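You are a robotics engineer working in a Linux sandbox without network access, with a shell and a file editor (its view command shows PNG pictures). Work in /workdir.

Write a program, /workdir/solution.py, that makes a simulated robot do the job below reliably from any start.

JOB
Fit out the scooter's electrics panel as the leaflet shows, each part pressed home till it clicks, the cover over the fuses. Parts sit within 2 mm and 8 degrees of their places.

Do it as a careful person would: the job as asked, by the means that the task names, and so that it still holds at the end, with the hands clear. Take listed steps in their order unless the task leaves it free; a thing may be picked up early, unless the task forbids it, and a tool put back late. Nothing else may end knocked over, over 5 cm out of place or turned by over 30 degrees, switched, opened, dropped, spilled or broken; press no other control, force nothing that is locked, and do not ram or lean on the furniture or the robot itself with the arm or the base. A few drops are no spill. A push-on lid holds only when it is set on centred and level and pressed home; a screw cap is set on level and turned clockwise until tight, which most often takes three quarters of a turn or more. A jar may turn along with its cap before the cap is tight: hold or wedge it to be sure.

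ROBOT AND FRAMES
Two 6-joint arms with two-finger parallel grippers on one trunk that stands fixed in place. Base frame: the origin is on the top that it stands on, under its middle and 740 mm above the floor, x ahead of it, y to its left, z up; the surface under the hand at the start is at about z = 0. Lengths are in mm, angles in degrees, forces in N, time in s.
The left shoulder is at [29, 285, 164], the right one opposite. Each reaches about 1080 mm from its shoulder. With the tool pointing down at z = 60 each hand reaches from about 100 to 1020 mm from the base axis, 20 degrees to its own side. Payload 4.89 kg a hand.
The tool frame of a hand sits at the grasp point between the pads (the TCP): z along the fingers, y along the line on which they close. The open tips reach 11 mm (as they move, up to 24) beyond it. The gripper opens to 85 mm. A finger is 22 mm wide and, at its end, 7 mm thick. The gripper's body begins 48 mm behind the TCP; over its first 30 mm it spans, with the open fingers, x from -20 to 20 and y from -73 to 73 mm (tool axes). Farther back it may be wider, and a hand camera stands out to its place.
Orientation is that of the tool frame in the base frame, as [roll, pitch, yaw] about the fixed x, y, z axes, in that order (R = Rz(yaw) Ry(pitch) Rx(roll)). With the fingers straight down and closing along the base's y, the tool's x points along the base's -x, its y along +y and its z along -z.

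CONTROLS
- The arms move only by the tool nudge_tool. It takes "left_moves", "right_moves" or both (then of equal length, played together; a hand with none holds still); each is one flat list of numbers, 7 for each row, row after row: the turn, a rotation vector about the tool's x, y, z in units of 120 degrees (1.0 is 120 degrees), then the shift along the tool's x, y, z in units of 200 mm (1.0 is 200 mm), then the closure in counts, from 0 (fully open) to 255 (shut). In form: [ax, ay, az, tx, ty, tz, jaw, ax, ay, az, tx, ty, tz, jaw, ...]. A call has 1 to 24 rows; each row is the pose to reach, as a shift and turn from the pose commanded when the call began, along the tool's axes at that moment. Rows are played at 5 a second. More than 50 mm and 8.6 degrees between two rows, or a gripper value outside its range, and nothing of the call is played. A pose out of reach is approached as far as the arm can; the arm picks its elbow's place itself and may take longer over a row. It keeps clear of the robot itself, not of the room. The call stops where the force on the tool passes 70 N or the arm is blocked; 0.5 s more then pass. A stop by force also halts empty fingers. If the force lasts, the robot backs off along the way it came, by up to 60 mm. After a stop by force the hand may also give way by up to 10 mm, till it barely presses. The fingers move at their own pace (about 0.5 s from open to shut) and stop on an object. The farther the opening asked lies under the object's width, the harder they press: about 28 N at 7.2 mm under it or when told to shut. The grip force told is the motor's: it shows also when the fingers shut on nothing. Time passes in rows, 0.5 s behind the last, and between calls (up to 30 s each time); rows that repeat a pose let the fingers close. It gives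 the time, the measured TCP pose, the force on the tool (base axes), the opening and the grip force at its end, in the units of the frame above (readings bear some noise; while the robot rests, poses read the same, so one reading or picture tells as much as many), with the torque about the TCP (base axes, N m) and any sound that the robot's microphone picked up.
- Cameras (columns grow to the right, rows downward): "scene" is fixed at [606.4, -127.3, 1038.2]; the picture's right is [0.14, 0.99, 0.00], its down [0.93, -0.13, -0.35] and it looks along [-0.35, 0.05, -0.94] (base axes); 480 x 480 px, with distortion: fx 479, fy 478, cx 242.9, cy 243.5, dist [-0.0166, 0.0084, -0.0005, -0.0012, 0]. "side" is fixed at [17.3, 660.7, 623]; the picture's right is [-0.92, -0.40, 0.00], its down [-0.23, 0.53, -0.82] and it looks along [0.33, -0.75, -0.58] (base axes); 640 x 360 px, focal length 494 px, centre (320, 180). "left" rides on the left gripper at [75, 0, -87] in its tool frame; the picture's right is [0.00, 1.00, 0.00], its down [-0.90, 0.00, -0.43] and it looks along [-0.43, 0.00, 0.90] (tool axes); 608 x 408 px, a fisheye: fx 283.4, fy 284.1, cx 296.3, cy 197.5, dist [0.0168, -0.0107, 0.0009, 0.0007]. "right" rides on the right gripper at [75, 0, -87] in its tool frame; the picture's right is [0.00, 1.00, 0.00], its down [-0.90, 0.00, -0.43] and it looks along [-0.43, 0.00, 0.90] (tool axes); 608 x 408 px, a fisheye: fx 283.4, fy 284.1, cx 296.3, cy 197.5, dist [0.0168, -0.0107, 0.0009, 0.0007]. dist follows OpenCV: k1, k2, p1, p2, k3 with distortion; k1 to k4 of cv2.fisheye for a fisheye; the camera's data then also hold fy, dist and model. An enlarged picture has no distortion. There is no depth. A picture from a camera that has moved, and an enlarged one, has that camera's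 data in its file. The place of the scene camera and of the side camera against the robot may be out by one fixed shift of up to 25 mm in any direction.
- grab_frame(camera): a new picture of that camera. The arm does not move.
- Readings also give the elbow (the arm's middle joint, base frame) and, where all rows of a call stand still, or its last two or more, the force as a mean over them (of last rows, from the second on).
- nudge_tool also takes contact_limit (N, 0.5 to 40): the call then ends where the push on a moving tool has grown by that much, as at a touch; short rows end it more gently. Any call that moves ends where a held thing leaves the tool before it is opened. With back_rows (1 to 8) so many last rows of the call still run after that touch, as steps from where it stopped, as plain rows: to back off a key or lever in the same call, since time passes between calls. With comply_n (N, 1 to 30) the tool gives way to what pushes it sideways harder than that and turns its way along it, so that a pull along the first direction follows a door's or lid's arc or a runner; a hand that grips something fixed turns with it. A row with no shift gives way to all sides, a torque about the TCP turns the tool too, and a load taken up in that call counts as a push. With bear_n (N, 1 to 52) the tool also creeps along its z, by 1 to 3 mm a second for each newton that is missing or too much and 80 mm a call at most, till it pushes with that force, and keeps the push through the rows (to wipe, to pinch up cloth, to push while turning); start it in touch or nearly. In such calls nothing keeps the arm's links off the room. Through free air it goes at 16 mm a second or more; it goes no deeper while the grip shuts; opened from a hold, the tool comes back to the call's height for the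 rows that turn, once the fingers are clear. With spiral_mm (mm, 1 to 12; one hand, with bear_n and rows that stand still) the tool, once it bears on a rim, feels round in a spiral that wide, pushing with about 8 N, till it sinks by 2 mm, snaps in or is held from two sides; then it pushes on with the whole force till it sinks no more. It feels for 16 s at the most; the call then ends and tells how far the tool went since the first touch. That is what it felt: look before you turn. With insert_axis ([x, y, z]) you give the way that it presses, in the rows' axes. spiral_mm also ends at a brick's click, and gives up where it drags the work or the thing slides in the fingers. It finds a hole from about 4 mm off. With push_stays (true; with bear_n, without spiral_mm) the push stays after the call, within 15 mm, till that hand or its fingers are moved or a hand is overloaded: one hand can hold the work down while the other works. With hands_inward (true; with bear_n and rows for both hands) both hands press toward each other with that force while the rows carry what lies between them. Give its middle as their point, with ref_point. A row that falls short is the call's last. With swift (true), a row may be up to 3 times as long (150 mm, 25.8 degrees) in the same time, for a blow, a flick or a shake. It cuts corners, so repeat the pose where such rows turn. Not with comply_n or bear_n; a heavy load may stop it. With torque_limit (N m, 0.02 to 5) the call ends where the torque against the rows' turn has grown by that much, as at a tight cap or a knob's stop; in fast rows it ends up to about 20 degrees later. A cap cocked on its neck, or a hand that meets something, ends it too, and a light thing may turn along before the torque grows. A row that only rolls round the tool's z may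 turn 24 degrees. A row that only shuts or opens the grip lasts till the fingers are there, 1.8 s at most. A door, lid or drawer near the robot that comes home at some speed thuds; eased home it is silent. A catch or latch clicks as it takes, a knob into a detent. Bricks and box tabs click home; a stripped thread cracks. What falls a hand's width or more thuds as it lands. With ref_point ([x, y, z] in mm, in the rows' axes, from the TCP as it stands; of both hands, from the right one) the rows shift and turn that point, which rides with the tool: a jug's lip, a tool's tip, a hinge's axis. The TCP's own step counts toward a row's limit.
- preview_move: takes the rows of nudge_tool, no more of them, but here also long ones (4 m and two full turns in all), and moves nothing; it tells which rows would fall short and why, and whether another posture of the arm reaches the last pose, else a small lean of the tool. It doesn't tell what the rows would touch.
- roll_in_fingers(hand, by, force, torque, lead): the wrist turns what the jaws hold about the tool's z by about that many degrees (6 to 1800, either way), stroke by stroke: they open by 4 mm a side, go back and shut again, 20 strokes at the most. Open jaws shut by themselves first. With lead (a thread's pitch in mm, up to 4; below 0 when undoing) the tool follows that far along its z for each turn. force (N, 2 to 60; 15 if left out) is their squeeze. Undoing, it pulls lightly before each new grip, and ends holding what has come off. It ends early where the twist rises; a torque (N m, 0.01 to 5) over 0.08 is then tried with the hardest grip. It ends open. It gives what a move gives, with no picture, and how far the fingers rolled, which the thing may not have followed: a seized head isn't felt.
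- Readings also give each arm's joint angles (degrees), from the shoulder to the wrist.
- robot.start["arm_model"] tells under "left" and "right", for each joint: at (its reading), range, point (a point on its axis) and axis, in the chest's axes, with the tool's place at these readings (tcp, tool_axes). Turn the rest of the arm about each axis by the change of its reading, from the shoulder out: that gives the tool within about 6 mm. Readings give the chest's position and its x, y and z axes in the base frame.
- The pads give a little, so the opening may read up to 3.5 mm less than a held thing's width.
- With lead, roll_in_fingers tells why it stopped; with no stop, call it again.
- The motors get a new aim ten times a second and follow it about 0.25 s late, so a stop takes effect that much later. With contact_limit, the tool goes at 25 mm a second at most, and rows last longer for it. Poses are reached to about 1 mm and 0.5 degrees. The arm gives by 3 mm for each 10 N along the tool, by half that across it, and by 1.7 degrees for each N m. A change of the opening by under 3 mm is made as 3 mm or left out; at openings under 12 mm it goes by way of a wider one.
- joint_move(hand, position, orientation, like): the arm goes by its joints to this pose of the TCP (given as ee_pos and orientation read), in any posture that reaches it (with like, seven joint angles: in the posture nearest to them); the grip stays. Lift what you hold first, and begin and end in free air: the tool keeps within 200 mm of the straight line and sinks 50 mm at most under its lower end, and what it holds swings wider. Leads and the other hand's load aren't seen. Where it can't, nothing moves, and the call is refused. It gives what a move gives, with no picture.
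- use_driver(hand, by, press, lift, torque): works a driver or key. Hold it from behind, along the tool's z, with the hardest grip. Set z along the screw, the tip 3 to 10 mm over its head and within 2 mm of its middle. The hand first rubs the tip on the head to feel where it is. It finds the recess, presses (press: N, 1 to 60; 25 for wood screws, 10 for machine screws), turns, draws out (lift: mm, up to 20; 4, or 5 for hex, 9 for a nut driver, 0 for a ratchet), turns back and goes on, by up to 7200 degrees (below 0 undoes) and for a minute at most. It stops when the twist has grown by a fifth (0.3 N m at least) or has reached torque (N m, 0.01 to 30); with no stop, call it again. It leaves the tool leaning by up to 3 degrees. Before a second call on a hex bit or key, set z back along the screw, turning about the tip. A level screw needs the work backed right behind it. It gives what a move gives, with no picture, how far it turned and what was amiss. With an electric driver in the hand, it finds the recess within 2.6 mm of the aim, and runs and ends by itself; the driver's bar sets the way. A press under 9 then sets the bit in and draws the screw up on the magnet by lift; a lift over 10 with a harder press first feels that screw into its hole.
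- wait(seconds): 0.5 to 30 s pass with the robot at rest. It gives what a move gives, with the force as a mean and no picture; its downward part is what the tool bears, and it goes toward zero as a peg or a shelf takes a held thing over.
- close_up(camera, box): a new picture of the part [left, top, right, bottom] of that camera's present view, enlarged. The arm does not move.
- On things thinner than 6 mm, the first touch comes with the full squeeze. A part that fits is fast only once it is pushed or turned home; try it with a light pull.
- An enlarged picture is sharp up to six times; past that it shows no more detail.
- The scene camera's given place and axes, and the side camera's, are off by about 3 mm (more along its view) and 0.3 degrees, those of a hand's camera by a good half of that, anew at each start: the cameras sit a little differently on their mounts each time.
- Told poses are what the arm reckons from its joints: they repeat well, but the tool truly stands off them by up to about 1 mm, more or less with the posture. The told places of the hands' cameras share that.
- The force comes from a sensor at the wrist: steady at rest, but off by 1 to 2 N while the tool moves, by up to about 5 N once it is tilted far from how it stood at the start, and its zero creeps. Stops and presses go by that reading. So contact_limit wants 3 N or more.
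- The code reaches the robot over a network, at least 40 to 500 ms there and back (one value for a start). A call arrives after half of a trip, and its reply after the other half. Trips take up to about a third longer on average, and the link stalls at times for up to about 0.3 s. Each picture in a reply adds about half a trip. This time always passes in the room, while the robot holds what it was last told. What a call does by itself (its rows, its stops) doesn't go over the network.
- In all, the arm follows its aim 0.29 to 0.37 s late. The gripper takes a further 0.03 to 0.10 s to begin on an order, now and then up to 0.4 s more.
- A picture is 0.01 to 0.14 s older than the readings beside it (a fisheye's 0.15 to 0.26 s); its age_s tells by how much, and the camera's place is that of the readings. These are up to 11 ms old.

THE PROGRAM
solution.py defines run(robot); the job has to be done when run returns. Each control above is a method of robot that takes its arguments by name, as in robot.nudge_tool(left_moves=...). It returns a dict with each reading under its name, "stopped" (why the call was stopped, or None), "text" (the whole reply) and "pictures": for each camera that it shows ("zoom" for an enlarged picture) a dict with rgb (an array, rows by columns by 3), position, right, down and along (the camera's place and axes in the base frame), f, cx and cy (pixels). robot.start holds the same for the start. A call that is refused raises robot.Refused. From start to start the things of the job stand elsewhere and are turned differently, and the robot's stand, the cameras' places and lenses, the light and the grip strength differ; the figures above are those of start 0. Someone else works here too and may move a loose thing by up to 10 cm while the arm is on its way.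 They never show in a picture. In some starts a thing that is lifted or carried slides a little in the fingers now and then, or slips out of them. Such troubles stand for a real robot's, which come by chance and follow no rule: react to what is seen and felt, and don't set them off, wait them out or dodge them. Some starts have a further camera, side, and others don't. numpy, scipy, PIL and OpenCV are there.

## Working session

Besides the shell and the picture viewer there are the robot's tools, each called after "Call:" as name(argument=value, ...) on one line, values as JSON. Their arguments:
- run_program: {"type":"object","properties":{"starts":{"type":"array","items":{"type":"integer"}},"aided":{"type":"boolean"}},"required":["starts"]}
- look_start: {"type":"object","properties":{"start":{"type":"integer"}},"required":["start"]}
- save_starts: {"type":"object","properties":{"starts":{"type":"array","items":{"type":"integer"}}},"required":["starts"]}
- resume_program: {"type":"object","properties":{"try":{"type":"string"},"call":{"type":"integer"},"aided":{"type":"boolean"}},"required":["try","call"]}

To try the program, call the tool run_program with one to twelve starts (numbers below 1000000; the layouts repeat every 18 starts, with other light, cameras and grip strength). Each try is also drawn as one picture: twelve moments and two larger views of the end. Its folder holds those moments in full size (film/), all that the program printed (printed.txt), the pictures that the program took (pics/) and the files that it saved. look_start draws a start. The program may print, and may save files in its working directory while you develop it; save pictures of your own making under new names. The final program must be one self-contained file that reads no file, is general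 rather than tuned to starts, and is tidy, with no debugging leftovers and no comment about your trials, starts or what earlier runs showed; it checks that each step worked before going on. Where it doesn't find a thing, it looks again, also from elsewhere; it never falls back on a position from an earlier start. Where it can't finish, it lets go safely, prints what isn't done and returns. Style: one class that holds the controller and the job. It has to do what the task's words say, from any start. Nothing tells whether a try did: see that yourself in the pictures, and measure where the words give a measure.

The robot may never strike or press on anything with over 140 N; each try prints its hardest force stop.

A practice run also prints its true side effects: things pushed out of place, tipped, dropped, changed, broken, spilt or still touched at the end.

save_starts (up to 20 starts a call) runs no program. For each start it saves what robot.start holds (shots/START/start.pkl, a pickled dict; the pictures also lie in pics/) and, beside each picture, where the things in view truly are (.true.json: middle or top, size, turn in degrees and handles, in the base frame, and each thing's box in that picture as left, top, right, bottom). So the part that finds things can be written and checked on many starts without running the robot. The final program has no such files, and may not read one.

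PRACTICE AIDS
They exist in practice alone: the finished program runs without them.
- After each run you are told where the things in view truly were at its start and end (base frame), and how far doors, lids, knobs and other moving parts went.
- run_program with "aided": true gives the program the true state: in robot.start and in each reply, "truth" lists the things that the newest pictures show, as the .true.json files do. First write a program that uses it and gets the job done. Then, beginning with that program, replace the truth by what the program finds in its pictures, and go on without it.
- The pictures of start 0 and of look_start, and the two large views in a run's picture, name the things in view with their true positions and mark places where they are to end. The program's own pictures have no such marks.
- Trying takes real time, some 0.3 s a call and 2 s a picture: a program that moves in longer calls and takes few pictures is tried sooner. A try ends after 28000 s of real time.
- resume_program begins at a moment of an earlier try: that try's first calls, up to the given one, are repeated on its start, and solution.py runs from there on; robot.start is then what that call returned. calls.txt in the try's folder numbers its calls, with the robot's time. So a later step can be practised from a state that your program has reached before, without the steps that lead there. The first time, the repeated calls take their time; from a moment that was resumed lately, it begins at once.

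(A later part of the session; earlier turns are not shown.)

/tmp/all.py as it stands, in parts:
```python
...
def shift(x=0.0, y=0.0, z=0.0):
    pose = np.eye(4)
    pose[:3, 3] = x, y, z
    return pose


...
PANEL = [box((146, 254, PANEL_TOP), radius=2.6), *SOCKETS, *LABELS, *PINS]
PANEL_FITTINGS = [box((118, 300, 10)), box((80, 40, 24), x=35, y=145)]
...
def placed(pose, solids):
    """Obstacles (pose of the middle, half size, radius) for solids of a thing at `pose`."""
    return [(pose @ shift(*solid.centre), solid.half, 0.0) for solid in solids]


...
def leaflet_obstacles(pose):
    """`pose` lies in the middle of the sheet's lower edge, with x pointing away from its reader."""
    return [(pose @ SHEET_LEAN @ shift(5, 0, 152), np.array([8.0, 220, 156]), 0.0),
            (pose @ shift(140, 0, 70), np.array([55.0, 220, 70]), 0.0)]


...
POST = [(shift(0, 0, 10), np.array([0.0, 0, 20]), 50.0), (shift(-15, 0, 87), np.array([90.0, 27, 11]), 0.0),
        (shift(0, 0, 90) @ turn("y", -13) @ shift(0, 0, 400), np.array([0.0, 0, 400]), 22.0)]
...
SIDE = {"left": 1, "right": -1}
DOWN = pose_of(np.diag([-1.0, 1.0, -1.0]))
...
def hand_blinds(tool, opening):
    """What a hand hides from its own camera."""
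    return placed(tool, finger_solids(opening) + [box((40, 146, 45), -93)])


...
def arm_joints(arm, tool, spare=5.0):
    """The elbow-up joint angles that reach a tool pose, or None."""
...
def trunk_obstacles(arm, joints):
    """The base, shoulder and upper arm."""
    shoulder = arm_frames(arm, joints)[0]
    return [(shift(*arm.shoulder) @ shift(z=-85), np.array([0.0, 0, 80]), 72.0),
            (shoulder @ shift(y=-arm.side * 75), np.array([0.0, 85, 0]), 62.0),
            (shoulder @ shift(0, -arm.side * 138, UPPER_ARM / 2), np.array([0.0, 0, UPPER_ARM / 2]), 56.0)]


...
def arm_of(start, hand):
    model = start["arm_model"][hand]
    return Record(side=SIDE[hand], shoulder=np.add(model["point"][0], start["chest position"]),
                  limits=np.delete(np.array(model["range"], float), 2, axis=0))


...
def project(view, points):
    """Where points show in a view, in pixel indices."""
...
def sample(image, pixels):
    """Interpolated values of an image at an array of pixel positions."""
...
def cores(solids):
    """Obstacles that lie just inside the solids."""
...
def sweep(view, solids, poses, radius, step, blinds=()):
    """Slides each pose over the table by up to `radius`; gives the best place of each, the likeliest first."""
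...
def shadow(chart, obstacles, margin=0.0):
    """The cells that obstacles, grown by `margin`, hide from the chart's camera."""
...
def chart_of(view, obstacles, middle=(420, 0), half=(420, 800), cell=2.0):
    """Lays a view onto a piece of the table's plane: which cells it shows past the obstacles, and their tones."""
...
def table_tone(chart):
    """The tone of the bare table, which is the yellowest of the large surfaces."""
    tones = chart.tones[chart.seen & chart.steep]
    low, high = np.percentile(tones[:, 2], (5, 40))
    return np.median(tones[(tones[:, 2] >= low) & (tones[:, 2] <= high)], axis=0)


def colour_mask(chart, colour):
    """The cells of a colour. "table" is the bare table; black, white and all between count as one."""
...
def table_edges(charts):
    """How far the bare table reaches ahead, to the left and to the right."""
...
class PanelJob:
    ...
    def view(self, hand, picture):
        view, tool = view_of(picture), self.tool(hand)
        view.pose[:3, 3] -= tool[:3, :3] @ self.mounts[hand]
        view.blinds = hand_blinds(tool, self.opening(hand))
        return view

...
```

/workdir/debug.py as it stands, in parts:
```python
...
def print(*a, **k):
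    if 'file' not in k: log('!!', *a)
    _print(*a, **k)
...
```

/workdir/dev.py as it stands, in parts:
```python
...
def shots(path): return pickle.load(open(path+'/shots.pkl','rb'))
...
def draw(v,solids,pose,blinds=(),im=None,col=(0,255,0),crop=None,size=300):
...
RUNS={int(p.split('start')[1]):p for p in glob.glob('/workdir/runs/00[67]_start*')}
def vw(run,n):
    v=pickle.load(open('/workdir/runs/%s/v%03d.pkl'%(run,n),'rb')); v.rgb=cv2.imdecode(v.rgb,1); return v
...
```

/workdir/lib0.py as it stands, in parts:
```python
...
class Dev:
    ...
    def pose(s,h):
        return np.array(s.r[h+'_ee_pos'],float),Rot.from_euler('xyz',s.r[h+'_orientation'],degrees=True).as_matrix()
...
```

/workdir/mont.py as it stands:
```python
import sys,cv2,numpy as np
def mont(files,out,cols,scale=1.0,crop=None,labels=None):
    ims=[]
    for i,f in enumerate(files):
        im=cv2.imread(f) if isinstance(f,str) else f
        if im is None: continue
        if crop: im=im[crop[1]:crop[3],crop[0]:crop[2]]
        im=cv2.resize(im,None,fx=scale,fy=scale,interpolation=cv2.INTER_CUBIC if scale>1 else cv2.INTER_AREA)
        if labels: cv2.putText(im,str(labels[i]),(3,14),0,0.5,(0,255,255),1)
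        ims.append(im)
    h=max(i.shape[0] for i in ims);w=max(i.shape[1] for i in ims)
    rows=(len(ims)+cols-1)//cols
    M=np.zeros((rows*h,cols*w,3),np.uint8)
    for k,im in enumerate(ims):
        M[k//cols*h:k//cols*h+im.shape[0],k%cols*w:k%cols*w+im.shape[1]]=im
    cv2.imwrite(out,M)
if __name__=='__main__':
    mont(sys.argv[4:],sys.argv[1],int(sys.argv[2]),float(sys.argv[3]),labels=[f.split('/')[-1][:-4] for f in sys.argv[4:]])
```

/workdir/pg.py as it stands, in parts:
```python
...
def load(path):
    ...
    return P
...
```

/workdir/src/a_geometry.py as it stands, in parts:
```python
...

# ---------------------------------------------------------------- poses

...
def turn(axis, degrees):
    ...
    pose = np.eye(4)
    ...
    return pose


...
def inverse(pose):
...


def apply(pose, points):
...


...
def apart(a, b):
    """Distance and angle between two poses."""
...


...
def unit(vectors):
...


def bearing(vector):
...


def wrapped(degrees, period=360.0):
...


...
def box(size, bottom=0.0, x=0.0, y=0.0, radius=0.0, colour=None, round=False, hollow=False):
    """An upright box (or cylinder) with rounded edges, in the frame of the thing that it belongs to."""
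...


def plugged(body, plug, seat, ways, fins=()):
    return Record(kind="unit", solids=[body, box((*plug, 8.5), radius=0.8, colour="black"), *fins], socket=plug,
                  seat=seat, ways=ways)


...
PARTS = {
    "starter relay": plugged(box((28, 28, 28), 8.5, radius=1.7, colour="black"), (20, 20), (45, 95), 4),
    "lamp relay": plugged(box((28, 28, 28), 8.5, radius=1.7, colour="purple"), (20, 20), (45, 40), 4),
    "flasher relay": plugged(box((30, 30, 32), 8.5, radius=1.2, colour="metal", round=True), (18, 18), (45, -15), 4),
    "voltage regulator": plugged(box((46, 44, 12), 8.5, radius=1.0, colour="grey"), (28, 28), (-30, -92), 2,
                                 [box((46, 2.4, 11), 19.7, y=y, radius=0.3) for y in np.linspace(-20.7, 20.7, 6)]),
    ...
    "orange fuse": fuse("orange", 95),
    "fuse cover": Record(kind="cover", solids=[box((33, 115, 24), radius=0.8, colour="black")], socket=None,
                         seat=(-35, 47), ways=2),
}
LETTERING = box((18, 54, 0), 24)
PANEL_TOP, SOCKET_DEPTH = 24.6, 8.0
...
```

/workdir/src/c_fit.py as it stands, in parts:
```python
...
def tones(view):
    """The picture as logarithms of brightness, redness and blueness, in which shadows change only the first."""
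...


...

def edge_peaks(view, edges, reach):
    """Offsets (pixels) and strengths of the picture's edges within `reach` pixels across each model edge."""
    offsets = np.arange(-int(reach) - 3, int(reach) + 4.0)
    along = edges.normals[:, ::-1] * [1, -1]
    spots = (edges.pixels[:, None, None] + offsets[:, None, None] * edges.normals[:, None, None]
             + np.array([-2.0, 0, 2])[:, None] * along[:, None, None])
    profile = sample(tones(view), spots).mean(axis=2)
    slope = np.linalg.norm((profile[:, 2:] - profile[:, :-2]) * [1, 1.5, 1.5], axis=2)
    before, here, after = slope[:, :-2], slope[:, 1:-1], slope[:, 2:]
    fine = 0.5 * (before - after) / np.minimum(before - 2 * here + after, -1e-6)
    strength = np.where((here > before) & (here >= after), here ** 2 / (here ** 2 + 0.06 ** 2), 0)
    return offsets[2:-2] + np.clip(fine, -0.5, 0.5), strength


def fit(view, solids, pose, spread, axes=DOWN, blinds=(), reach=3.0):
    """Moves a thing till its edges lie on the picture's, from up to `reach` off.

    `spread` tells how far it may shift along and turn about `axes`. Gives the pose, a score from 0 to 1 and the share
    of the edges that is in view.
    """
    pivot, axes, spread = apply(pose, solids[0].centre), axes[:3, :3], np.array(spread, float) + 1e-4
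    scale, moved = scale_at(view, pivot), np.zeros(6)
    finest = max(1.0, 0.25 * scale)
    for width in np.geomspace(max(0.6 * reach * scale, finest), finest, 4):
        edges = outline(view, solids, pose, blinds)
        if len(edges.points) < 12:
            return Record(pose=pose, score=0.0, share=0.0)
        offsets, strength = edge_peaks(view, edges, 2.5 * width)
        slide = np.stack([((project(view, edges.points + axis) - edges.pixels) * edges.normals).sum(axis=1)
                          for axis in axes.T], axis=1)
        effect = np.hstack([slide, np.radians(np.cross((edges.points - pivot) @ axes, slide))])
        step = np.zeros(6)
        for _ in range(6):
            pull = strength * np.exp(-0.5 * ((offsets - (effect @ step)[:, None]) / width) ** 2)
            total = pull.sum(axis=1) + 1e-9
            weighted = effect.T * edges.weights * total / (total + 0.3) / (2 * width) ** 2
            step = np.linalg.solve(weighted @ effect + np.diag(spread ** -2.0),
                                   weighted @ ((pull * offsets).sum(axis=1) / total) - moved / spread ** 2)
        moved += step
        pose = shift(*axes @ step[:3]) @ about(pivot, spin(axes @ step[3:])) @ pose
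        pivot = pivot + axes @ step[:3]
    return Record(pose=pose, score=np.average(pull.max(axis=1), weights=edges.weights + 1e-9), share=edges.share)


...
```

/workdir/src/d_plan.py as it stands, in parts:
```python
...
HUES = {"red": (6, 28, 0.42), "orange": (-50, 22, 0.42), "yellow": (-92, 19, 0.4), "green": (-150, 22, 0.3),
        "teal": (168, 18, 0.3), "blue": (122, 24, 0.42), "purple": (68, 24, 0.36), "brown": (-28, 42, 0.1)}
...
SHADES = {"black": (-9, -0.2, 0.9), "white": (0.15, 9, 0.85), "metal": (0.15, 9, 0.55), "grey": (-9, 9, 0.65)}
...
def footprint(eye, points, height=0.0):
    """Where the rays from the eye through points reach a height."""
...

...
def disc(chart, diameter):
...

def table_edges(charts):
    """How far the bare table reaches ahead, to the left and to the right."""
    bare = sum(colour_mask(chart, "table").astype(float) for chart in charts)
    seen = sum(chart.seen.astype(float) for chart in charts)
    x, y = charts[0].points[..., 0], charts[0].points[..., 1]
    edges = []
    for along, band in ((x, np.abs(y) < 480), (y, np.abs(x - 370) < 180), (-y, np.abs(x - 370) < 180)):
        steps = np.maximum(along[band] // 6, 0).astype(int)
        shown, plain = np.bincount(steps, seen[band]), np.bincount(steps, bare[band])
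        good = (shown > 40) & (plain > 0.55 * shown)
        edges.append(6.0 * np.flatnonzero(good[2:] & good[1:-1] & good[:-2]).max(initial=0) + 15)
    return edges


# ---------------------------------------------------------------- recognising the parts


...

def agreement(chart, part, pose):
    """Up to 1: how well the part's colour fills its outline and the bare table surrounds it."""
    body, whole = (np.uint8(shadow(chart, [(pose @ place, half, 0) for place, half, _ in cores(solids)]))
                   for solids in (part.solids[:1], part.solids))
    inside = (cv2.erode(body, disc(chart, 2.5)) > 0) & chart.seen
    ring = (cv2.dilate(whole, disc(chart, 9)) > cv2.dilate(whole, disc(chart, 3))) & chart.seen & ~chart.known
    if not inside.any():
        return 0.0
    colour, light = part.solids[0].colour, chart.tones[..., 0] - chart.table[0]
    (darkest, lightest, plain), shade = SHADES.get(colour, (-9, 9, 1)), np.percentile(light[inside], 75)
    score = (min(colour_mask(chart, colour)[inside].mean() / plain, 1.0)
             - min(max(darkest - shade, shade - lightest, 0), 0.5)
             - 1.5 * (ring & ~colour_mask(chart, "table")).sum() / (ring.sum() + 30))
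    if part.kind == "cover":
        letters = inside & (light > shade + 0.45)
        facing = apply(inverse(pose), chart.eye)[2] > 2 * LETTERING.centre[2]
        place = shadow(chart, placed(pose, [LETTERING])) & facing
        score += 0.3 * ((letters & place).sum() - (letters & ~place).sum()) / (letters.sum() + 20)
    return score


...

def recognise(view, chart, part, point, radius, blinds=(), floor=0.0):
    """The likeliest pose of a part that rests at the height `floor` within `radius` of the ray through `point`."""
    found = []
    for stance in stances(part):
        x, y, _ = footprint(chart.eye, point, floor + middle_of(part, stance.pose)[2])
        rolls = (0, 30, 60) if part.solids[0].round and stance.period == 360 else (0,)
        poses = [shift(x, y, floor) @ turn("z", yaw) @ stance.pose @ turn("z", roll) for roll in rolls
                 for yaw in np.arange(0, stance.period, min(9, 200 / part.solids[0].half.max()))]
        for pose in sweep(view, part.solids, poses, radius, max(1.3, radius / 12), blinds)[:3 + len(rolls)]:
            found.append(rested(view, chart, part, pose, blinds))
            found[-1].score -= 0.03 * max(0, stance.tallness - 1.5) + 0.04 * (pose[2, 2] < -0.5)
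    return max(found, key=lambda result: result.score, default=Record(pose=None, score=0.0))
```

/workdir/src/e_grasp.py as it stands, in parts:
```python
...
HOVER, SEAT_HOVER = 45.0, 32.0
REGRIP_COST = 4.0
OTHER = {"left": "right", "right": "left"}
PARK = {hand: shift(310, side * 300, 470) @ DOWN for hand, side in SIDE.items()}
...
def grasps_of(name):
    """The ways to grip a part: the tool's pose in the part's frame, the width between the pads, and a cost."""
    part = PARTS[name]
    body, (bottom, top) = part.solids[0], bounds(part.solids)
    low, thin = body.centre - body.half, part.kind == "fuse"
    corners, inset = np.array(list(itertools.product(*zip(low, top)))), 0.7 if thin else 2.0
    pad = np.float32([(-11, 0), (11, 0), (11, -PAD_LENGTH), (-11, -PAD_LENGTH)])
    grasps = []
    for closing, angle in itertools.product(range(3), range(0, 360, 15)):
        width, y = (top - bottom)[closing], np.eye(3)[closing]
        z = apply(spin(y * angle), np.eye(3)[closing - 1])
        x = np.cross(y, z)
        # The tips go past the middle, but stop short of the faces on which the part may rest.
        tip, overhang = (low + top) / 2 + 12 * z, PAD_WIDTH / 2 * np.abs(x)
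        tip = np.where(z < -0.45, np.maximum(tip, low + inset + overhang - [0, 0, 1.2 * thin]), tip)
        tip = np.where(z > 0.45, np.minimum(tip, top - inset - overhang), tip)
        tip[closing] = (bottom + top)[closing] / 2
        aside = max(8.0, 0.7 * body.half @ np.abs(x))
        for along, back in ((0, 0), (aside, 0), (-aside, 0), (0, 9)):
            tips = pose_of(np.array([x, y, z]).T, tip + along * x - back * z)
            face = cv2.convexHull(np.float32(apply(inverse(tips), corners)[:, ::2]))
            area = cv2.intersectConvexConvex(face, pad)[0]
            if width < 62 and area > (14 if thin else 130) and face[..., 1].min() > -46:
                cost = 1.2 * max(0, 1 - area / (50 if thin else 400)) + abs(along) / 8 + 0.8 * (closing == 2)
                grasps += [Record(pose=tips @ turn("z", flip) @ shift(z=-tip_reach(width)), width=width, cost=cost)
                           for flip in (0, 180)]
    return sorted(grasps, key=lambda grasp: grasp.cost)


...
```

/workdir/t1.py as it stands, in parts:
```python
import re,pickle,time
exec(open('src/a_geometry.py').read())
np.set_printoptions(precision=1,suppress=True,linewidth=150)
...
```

View /workdir/v/m.png

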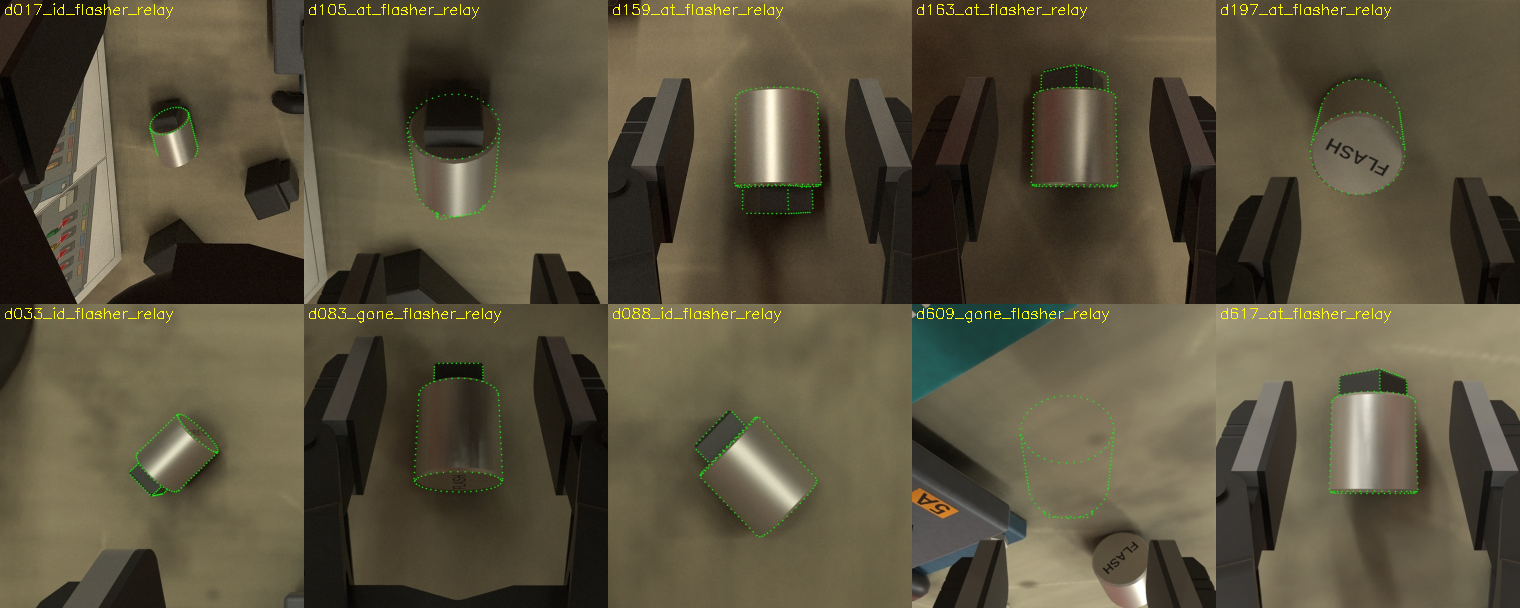

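```bash
cd /workdir && cp -r src src_old2 && python3 - <<'E'
import re
s=open('src/c_fit.py').read()
a=s.index('def edge_peaks'); b=s.index('def fit(')
s=s[:a]+'''def edge_peaks(view, edges, reach):
    """Offsets (pixels) and strengths of the picture's edges within `reach` pixels across each model edge."""
    offsets = np.arange(-int(reach) - 3, int(reach) + 4.0)
    along = edges.normals[:, ::-1] * [1, -1]
    spots = (edges.pixels[:, None, None] + offsets[:, None, None] * edges.normals[:, None, None]
             + np.array([-2.0, 0, 2])[:, None] * along[:, None, None])
    profile = sample(tones(view), spots).mean(axis=2)
    contrast = np.linalg.norm((profile[:, 3:-1] - profile[:, 1:-3]) * [1, 1.5, 1.5], axis=2)
    # An edge is placed by plain brightness, since logarithms would pull it toward its dark side.
    slope = np.linalg.norm((profile[:, 2:] - profile[:, :-2]) * [1, 1.5, 1.5], axis=2) * np.exp(profile[:, 1:-1, 0])
    before, here, after = slope[:, :-2], slope[:, 1:-1], slope[:, 2:]
    fine = 0.5 * (before - after) / np.minimum(before - 2 * here + after, -1e-6)
    strength = np.where((here > before) & (here >= after), contrast ** 2 / (contrast ** 2 + 0.06 ** 2), 0)
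    return offsets[2:-2] + np.clip(fine, -0.5, 0.5), strength


'''+s[b:]
open('src/c_fit.py','w').write(s)
E
export OMP_NUM_THREADS=1; python3 t23.py 009_start2 & python3 t23.py 009_start1 > /tmp/o.txt; wait; cat /tmp/o.txt; (python3 t20.py "starter relay" "lamp relay" "fuse cover" & python3 t20.py "voltage regulator" "diode pack" "green fuse"; wait)
cat > t24.py <<'E'
from dev import *
PO={**pickle.load(open('poses_0.pkl','rb')),**pickle.load(open('poses_9.pkl','rb'))}
ims=[]
for k in map(int,sys.argv[1:]):
    A=shots(RUNS[k]); st=pickle.load(open('shots/%d/start.pkl'%k,'rb')); arms={h:arm_of(st,h) for h in SIDE}; C=[]; P=PO[k]['panel']
    for v in A:
        if v.tag!='survey': continue
        v.blinds=hand_blinds(v.tool,v.opening); ob=list(POST)
        for h in SIDE: ob+=trunk_obstacles(arms[h],arm_joints(arms[h],v.tool if h==v.hand else shift(400,SIDE[h]*430,345)@DOWN))
        c=chart_of(v,ob); c.seen&=c.steep; c.table=table_tone(c)
        c.seen&=~shadow(c,placed(P,PANEL[:1]+PANEL_FITTINGS)+leaflet_obstacles(PO[k]['leaflet']),6); C.append(c)
    print(k,np.array(table_edges(C))-[P[0,3]+418,P[1,3]+655,645-P[1,3]])
    bare=sum(colour_mask(c,'table').astype(float) for c in C); seen=sum(c.seen.astype(float) for c in C)
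    ims.append(np.uint8(np.dstack([seen==0,bare/(seen+1e-9),(seen>0)*(1-bare/(seen+1e-9))])*255))
mont(ims[:6],'v/m.png',3,.6)
E
python3 t24.py 0 1 2 3 4 5 6 7 8 9 10 11 12 13 14 15 16 17 | tr '\n' ' '
```

```text
2 left at start 41 0.94 [-1.4 -0.3 -0.1] t30 | lamp_ 41 0.90 [-0.6  0.1  0.3] t45 | ignit 53 0.86 [-1.2  0.   0.6] t0 | diode 35 0.91 [-1.8 -0.6  0.8] t0 | green 32 0.87 [-1.8 -0.1  1.3] t15
2 left hold start 28 0.67 [ 0.3 -0.6  0.4] t60 | lamp_ 28 0.72 [-1.1 -0.1  0.2] t45 | ignit 40 0.53 [-1.8  0.   1.4] t0 | diode 22 0.68 [-3.8 -0.1  3.6] t60
2 right at volta 59 0.83 [-0.2 -0.1  0.4] t0 | green 32 0.90 [ 0.  -0.   0.2] t60 | yello 32 0.96 [ 0.1 -0.3  0.5] t0 | red_f 32 0.85 [ 0.1 -0.4  0.8] t0 | orang 32 0.89 [ 0.  -0.3  0.6] t60
2 right hold volta 46 0.60 [-1.1  0.   1.4] t0 | green 19 0.71 [-1.4  0.   2.1] t30 | yello 19 0.68 [-1.3 -0.2  1.7] t30 | red_f 19 0.68 [-1.4 -0.1  2. ] t30
1 left at start 36 0.97 [-1.6  0.6  1. ] t30 | fuse_ 46 0.95 [-1.   0.3  0.6] t0
1 left hold start 28 0.60 [ 0.5 -0.4 -0.6] t60 | fuse_ 33 0.54 [-0.3  0.4 -0.8] t1
1 right at lamp_ 41 0.86 [-0.2  0.  -0.3] t30 | volta 59 0.93 [ 0.1  0.2 -0.1] t0 | ignit 68 0.90 [-0.5  0.1  0.7] t15 | diode 35 0.86 [-0.1  0.1 -0.1] t30 | green 32 0.87 [ 0.2  0.2 -0.7] t0
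1 right hold lamp_ 28 0.64 [ 0.6 -0.6 -1.5] t45 | volta 46 0.56 [-0.9  0.6  1. ] t0 | ignit 56 0.58 [-1.1 -0.1  1.3] t15 | diode 22 0.70 [-1.4 -0.3  2. ] t60 | green 19 0.65 [ 0.8 -0.3 -1.6] t30
starter relay 4 [28.  28.  28.   8.5  1.7 20.  20.   0.8] -> [27.6 28.  28.   8.5  1.7 20.1 19.6  0.4] 0.79 0.86
lamp relay 8 [28.  28.  28.   8.5  1.7 20.  20.   0.8] -> [27.6 28.  27.7  8.5  1.8 20.  20.   0.4] 0.78 0.86
voltage regulator 5 [46.  44.  12.   8.5  1.  28.  28.   0.8] -> [45.6 44.  12.4  8.9  1.  28.  28.   0.8] 0.80 0.81
fuse cover 5 [ 33.  115.   24.    0.8] -> [ 32.9 115.   23.2   0.2] 0.84 0.86
diode pack 10 [16.  22.  20.   8.5  1.6 10.  16.   0.8] -> [15.2 22.  20.   8.5  2.  10.  16.   0.4] 0.84 0.89
green fuse 10 [19.1  5.2 13.   6.5  0.7  5.1  4.6] -> [18.9  5.2 13.   6.3  0.7  5.   4.6] 0.91 0.93
0 [   9.18   -0.92 -117.08] 1 [   3.75   -0.15 -117.85] 2 [   4.39 -187.44   -2.56] 3 [   4.19 -189.62    5.62] 4 [ -0.99 -87.87 -18.13] 5 [   7.06 -138.01    2.01] 6 [  6.71 -89.27 -16.73] 7 [  6.38 -85.41 -20.59] 8 [  6.61 -37.31 -68.69] 9 [   6.73 -138.73    2.73] 10 [  3.24 -85.47 -20.53] 11 [   9.75 -136.04    0.04] 12 [ 10.01 -85.14 -20.86] 13 [  8.47 -87.62 -18.38] 14 [  4.84 -88.14 -17.86] 15 [   4.21    0.09 -118.09] 16 [   3.21 -185.38    1.38] 17 [   5.57   -1.52 -116.48] 
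```

View /workdir/v/m.png

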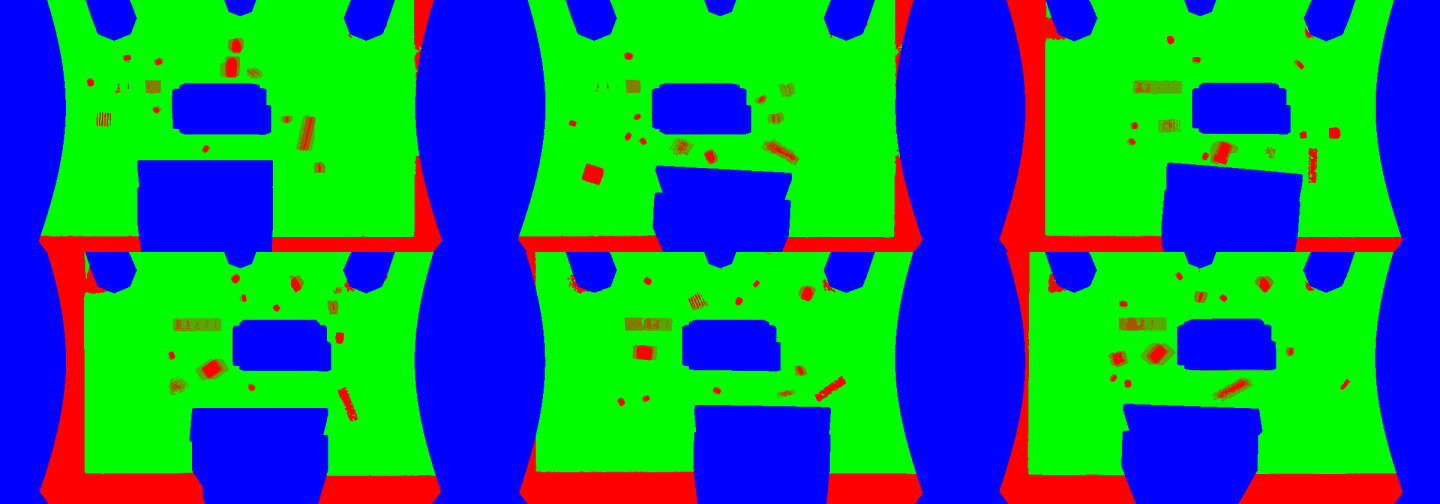

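```bash
cd /workdir && cat > t25.py <<'E'
import re,sys,numpy as np
for run in sys.argv[1:]:
    cur=None
    for l in open('runs/%s/log.txt'%run):
        m=re.search(r'press to \[(.*?)\] F \[(.*?)\]',l)
        if m: g=np.array(m[1].split(),float); f0=np.array(m[2].split(),float); cur=[]; snap=''
        if cur is None: continue
        if 'heard: snap' in l: snap='*'
        m=re.search(r'      \[(.*?)\] F \[(.*?)\]',l)
        if m: p=np.array(m[1].split(),float)-g; f=np.array(m[2].split(),float)-f0; cur.append('%s%.1f:%.0f'%(snap,p[2],f[2])); snap=''
        m=re.search(r'PRESSED (.*) (\w+)',l)
        if m:
            if m[2]=='True' or '-a' in run: print(run[-1],m[1][:7],' '.join(cur),'| xy %.1f %.1f Fxy %.0f %.0f'%(*p[:2],*f[:2]))
            cur=None
E
python3 t25.py 009_start0 009_start1 009_start2 009_start4 | sort -k2,2 
```

```text
0 blue fu 6.7:4 4.2:11 *0.7:9 0.8:4 | xy -0.1 -0.2 Fxy -1 -1
1 blue fu 6.4:5 3.7:11 1.2:12 1.1:22 1.1:31 *-1.0:34 -0.9:8 | xy 0.1 -1.0 Fxy -2 -4
4 blue fu 6.9:4 4.1:10 *0.2:7 0.2:4 | xy -0.4 0.2 Fxy -4 1
0 diode p 5.9:3 4.3:9 1.9:14 *-0.9:13 -0.7:4 | xy 0.6 0.2 Fxy 3 -1
1 diode p 7.1:6 3.9:11 *0.8:10 0.9:4 | xy 1.5 0.0 Fxy 3 -1
4 diode p 6.0:3 4.0:9 2.8:14 *-0.5:12 -0.5:6 | xy 0.1 0.1 Fxy 0 1
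0 flasher 6.6:4 4.5:11 3.5:16 *0.2:16 0.3:5 | xy -0.6 0.0 Fxy -0 2
0 fuse co 5.0:0 1.4:1 0.7:7 *-0.5:14 -0.5:2 | xy -0.0 0.3 Fxy -1 -1
1 fuse co 5.4:0 1.5:4 1.4:10 *0.5:16 0.5:6 | xy -0.1 -0.4 Fxy -0 1
0 green f 6.7:4 4.1:11 *-0.1:8 -0.1:3 | xy -0.0 0.1 Fxy -1 -1
1 green f 6.7:5 4.4:10 *0.0:7 0.0:4 | xy 0.3 -0.1 Fxy -2 -0
2 green f 6.7:5 4.1:10 *0.3:7 0.3:4 | xy 0.5 -0.6 Fxy -1 -4
0 ignitio 5.5:-0 0.9:1 -0.2:6 -0.5:14 -0.6:20 *-1.7:26 -1.7:9 | xy 0.1 -0.7 Fxy -3 -5
1 ignitio 5.1:0 1.2:0 0.5:6 0.0:14 *-1.0:20 -0.9:6 | xy 1.1 -0.4 Fxy 2 -3
2 ignitio 5.2:1 0.7:0 0.3:8 -0.2:15 *-1.0:18 -1.0:8 | xy -0.2 -0.5 Fxy -2 -1
4 ignitio 5.9:0 5.4:11 *-0.7:8 -0.7:4 | xy -0.6 -0.5 Fxy -2 -5
0 lamp re 5.3:1 3.3:7 1.6:12 *-2.0:11 -2.0:4 | xy 0.3 -0.1 Fxy 1 1
1 lamp re 6.4:3 4.6:10 3.4:15 *0.2:15 0.2:6 | xy 0.2 -0.1 Fxy -0 -0
2 lamp re 6.1:4 3.5:10 2.3:16 *-0.8:18 -0.7:2 | xy -0.1 1.1 Fxy 2 5
4 lamp re 6.1:3 4.3:9 2.6:13 *-1.1:11 -1.1:5 | xy 1.3 0.2 Fxy 5 -3
1 orange  7.0:5 4.0:13 *0.3:9 0.3:4 | xy -0.4 0.5 Fxy 1 2
0 red fus 7.0:3 4.3:10 *1.2:10 1.2:5 | xy -0.1 0.5 Fxy -0 -2
1 red fus 6.4:5 3.6:12 *1.3:12 1.3:4 | xy -0.1 0.5 Fxy -1 -1
2 red fus 6.7:5 4.5:9 1.6:8 *0.6:12 0.5:8 | xy 0.2 0.5 Fxy 1 -1
1 starter 5.2:3 2.8:10 1.9:14 *-1.5:13 -1.3:4 | xy 0.5 -0.3 Fxy 2 1
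2 starter 6.3:5 4.1:13 *0.7:13 0.7:1 | xy -0.7 0.4 Fxy -1 3
4 starter 6.2:4 4.0:11 3.0:16 *-0.2:18 -0.1:5 | xy -0.0 -0.2 Fxy 1 -0
0 voltage 5.4:1 0.5:1 0.3:10 0.2:18 *-0.8:25 -0.8:5 | xy 0.2 -0.4 Fxy -1 -0
1 voltage 5.5:1 5.2:12 0.4:9 0.2:16 *-0.6:23 -0.7:6 | xy -0.3 -0.6 Fxy -3 -4
2 voltage 5.0:0 1.1:2 0.9:9 0.7:16 *-0.3:22 -0.3:6 | xy 0.0 -0.3 Fxy -2 -1
4 voltage 5.7:-0 0.6:-0 0.3:6 0.2:14 *-0.9:21 -0.9:7 | xy -0.6 -0.6 Fxy -5 -3
1 yellow  6.5:5 3.9:10 2.1:13 1.6:22 1.4:31 *-0.6:35 -0.5:6 | xy -0.2 -0.8 Fxy 1 -5
2 yellow  6.9:5 4.3:9 1.3:10 1.3:17 1.3:25 *1.0:32 1.0:12 | xy -0.1 -0.7 Fxy -0 -5
4 yellow  6.5:4 3.9:10 *0.1:8 0.1:3 | xy -0.2 -0.3 Fxy -0 -0
```

```bash
cd /workdir && cat > t26.py <<'E'
from dev import *
v=vw('009_start4',570); part=PARTS['fuse cover']
P=max((fit(v,part.solids,p,[3,3,0,0,0,5]) for p in sweep(v,part.solids,[shift(385.9,314.5,24)@turn('z',y)@turn('x',180) for y in range(0,180,3)],3,1)[:4]),key=lambda r:r.score); print(P.score); P=P.pose
for w in np.arange(26,31.1,.5): print(w,round(fit(v,[box((w,w+82,0))],P,[0,0,0,0,0,0],reach=.5).score,2),end=' | ')
E
python3 t26.py; python3 - <<'E'
import re
def sub(f,a,b):
    s=open(f).read(); assert a in s,(f,a); open(f,'w').write(s.replace(a,b))
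def cut(f,a,b,new):
    s=open(f).read(); i=s.index(a); j=s.index(b,i) if b else len(s); open(f,'w').write(s[:i]+new+s[j:])
A,D,Eg='src/a_geometry.py','src/d_plan.py','src/e_grasp.py'
sub(A,'box((*plug, 8.5), radius=0.8, colour="black")','box((*plug, 8.5), radius=0.5, colour="black")')
sub(A,'''solids=[box((33, 115, 24), radius=0.8, colour="black")], socket=None,
                         seat=(-35, 47), ways=2),''','''solids=[box((33, 115, 24), radius=0.5, colour="black"), box((29, 111, 0))],
                         socket=None, seat=(-35, 47), ways=2),''')
cut(D,'def table_edges','# ------','''def table_edges(charts):
    """How far the bare table reaches ahead, to the left and to the right."""
    bare = sum(colour_mask(chart, "table").astype(float) for chart in charts)
    seen = sum(chart.seen.astype(float) for chart in charts)
    x, y = charts[0].points[..., 0], charts[0].points[..., 1]
    edges = []
    for along, band in ((x, np.abs(y) < 480), (y, np.abs(x - 370) < 180), (-y, np.abs(x - 370) < 180)):
        steps = np.maximum((along[band] - 400) // 6, 0).astype(int)
        shown, plain = np.bincount(steps, seen[band]), np.bincount(steps, bare[band])
        good, bad = (shown > 40) & (plain > 0.5 * shown), (shown > 40) & (plain < 0.4 * shown)
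        end = np.flatnonzero(bad[2:] & bad[1:-1] & bad[:-2]).min(initial=len(bad))
        edges.append(403.0 + 6 * np.flatnonzero(good[:end]).max(initial=0))
    return edges


''')
cut(D,'def agreement','def recognise','''def family_of(name):
    """The parts that share a part's colour; black, white and all between count as one."""
    def tint(part):
        return part.solids[0].colour in HUES and part.solids[0].colour
    return [other for other, part in PARTS.items() if tint(part) == tint(PARTS[name])]


def agreement(chart, part, pose):
    """Up to 1: how well the part's colour fills its outline and the bare table surrounds it."""
    body, plug, whole = (np.uint8(shadow(chart, [(pose @ place, half, 0) for place, half, _ in cores(solids)]))
                         for solids in (part.solids[:1], part.solids[1:2], part.solids))
    eye, bare = apply(inverse(pose), chart.eye), colour_mask(chart, "table")
    if eye[2] > SOCKET_DEPTH:
        plug[body > 0] = 0
    else:
        body[plug > 0] = 0
    inside, plug = ((cv2.erode(mask, disc(chart, 2.5)) > 0) & chart.seen for mask in (body, plug))
    ring = (cv2.dilate(whole, disc(chart, 9)) > cv2.dilate(whole, disc(chart, 3))) & chart.seen & ~chart.known
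    if not inside.any():
        return 0.0
    colour, light = part.solids[0].colour, chart.tones[..., 0] - chart.table[0]
    (darkest, lightest, plain), shade = SHADES.get(colour, (-9, 9, 1)), np.percentile(light[inside], 75)
    score = (min(colour_mask(chart, colour)[inside].mean() / plain, 1.0)
             - min(max(darkest - shade, shade - lightest, 0), 0.5) - 1.5 * (ring & ~bare).sum() / (ring.sum() + 30))
    if part.kind == "unit":
        score -= 0.5 * (plug & (light > -1) & (bare | (light > 0))).sum() / (plug.sum() + 15)
    if part.kind == "cover":
        letters = inside & (light > np.median(light[inside]) + 0.45)
        place = inside & shadow(chart, placed(pose, [LETTERING])) & (eye[2] > 2 * LETTERING.centre[2])
        score += (0.3 * ((letters & place).sum() - (letters & ~place).sum()) / (letters.sum() + 20)
                  - 0.3 * max(place.sum() - 15 * (letters & place).sum(), 0) / (place.sum() + 40))
    return score


def by_lettering(view, part, pose):
    """Turns a can about its axis so that it is square with the word on its top, if that can be read."""
    body = part.solids[0]
    top, span = body.centre + [0, 0, body.half[2]], np.arange(-13, 13, 0.25)
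    if not body.round or unit(apply(inverse(pose), view.pose[:3, 3]) - top)[2] < 0.45:
        return pose
    spots = np.array([(x, y, 0) for x in span for y in span if np.hypot(x, y) < 12.8])
    light = sample(tones(view), project(view, apply(pose, top + spots)))[:, 0]
    ink = spots[light < np.median(light) - max(0.2, 0.5 * (np.median(light) - np.percentile(light, 4)))]
    if len(ink) < 0.03 * len(spots):
        return pose
    angles = np.arange(0, 180, 0.5)
    heights = [np.ptp(np.percentile(ink @ turn("z", angle)[:3, 1], (2, 98))) for angle in angles]
    return pose @ turn("z", wrapped(angles[np.argmin(heights)], 90)) if min(heights) < 0.45 * max(heights) else pose


def rested(view, chart, part, pose, blinds=()):
    """Fits a resting part; the score also counts the colours."""
    roll = 30 if part.solids[0].round and abs(pose[2, 2]) < 0.5 else 0
    found = fit(view, part.solids, pose, [5, 5, 0, roll, 0, 10], turn("z", bearing(pose[:3, 2])), blinds, reach=2)
    found.edges = found.score
    found.score = (found.score + agreement(chart, part, found.pose)) / 2
    return found


''')
sub(Eg,'itertools.product(range(3), range(0, 360, 15)):','itertools.product(range(2 if thin else 3), range(0, 360, 15)):')
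sub(Eg,'''REGRIP_COST = 4.0
''','''REGRIP_COST, DEAD_END_COST, SHUNNED_COST = 4.0, 15.0, 6.0
# Where a part is offered to its socket, one try after the other: along the pads, across them, and a turn for cans.
TRIES = [(0, 0, 0), (0, 0, 4), (0, 0, -4), (1.4, 0, 0), (-1.4, 0, 0), (0, 1.2, 0), (0, -1.2, 0), (0, 0, 8), (0, 0, -8),
         (2.8, 0, 0), (-2.8, 0, 0), (1.4, 1.2, 0), (-1.4, -1.2, 0), (1.4, -1.2, 0), (-1.4, 1.2, 0), (4.2, 0, 0),
         (-4.2, 0, 0)]
''')
E
cat > t27.py <<'E'
from dev import *
import re
# hover views: tracking scores for present and absent parts; lettering on the can
for run,n,p in (('009_start1',111,(325.2,225.3)),('009_start1',102,(325.2,225.3)),('009_start2',83,None),('009_start4',105,(463.4,241.4)),('009_start4',17,(463.4,241.4)),('009_start4',197,None),('009_start4',570,(385.9,314.5)),('009_start4',568,(385.9,314.5)),('009_start4',556,(451,368))):
    v=vw(run,n); part=PARTS['fuse cover' if n>500 else 'flasher relay']
    tone=table_tone(chart_of(vw(run,6 if v.hand=='left' else 12),[]))
    if p is None:
        d=v.pose[:3,:3]@[*((304-v.centre)/v.focal),1]; c0=v.pose[:3,3]+d*(15-v.pose[2,3])/d[2]
    else: c0=np.array([*p,15.])
    c=chart_of(v,[],footprint(v.pose[:3,3],c0),(110,110),1.0); c.table=tone; c.known=c.seen&False
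    r=recognise(v,c,part,c0,22); Q=by_lettering(v,part,r.pose)
    print(run,n,'%.2f %.2f'%(r.score,r.edges),r.pose[:3,3],r.pose[:3,2],round(apart(Q,r.pose)[1],1))
    globals().setdefault('ims',[]).append(draw(v,part.solids,Q,crop=70 if n>500 else 35,size=260))
mont(ims,'v/m.png',5)
E
ls runs/009_start4/v00* runs/009_start4/v01[0-4]* | tr '\n' ' '; python3 t27.py
```

```text
0.8118306820796127
26.0 0.29 | 26.5 0.3 | 27.0 0.33 | 27.5 0.52 | 28.0 0.73 | 28.5 0.63 | 29.0 0.4 | 29.5 0.21 | 30.0 0.19 | 30.5 0.19 | 31.0 0.17 | runs/009_start4/v005.pkl runs/009_start4/v006.pkl runs/009_start4/v008.pkl runs/009_start4/v011.pkl runs/009_start4/v012.pkl runs/009_start4/v014.pkl 009_start1 111 0.16 0.65 [323.51 225.16  14.99] [-0.95 -0.31  0.  ] 0.5
009_start1 102 0.24 0.67 [323.41 225.2   14.99] [-0.95 -0.31  0.  ] 0.0
009_start2 83 0.15 0.66 [207.81 317.94  15.  ] [ 0.72  0.7  -0.  ] 0.0
009_start4 105 0.70 0.57 [471.91 194.66  15.  ] [-0.18  0.98  0.  ] 0.0
009_start4 17 0.82 0.65 [462.8  243.85  14.7 ] [ 0.17 -0.99  0.01] 0.0
009_start4 197 0.69 0.48 [351.67 292.16  -0.  ] [ 0. -0.  1.] 11.5
009_start4 570 0.57 0.55 [385.39 313.16  -0.  ] [-0.  0.  1.] 0.0
009_start4 568 0.68 0.57 [387.71 313.74  24.  ] [ 0.  0. -1.] 0.0
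009_start4 556 0.98 0.69 [451.65 368.07  -0.  ] [-0.  0.  1.] 0.0
```

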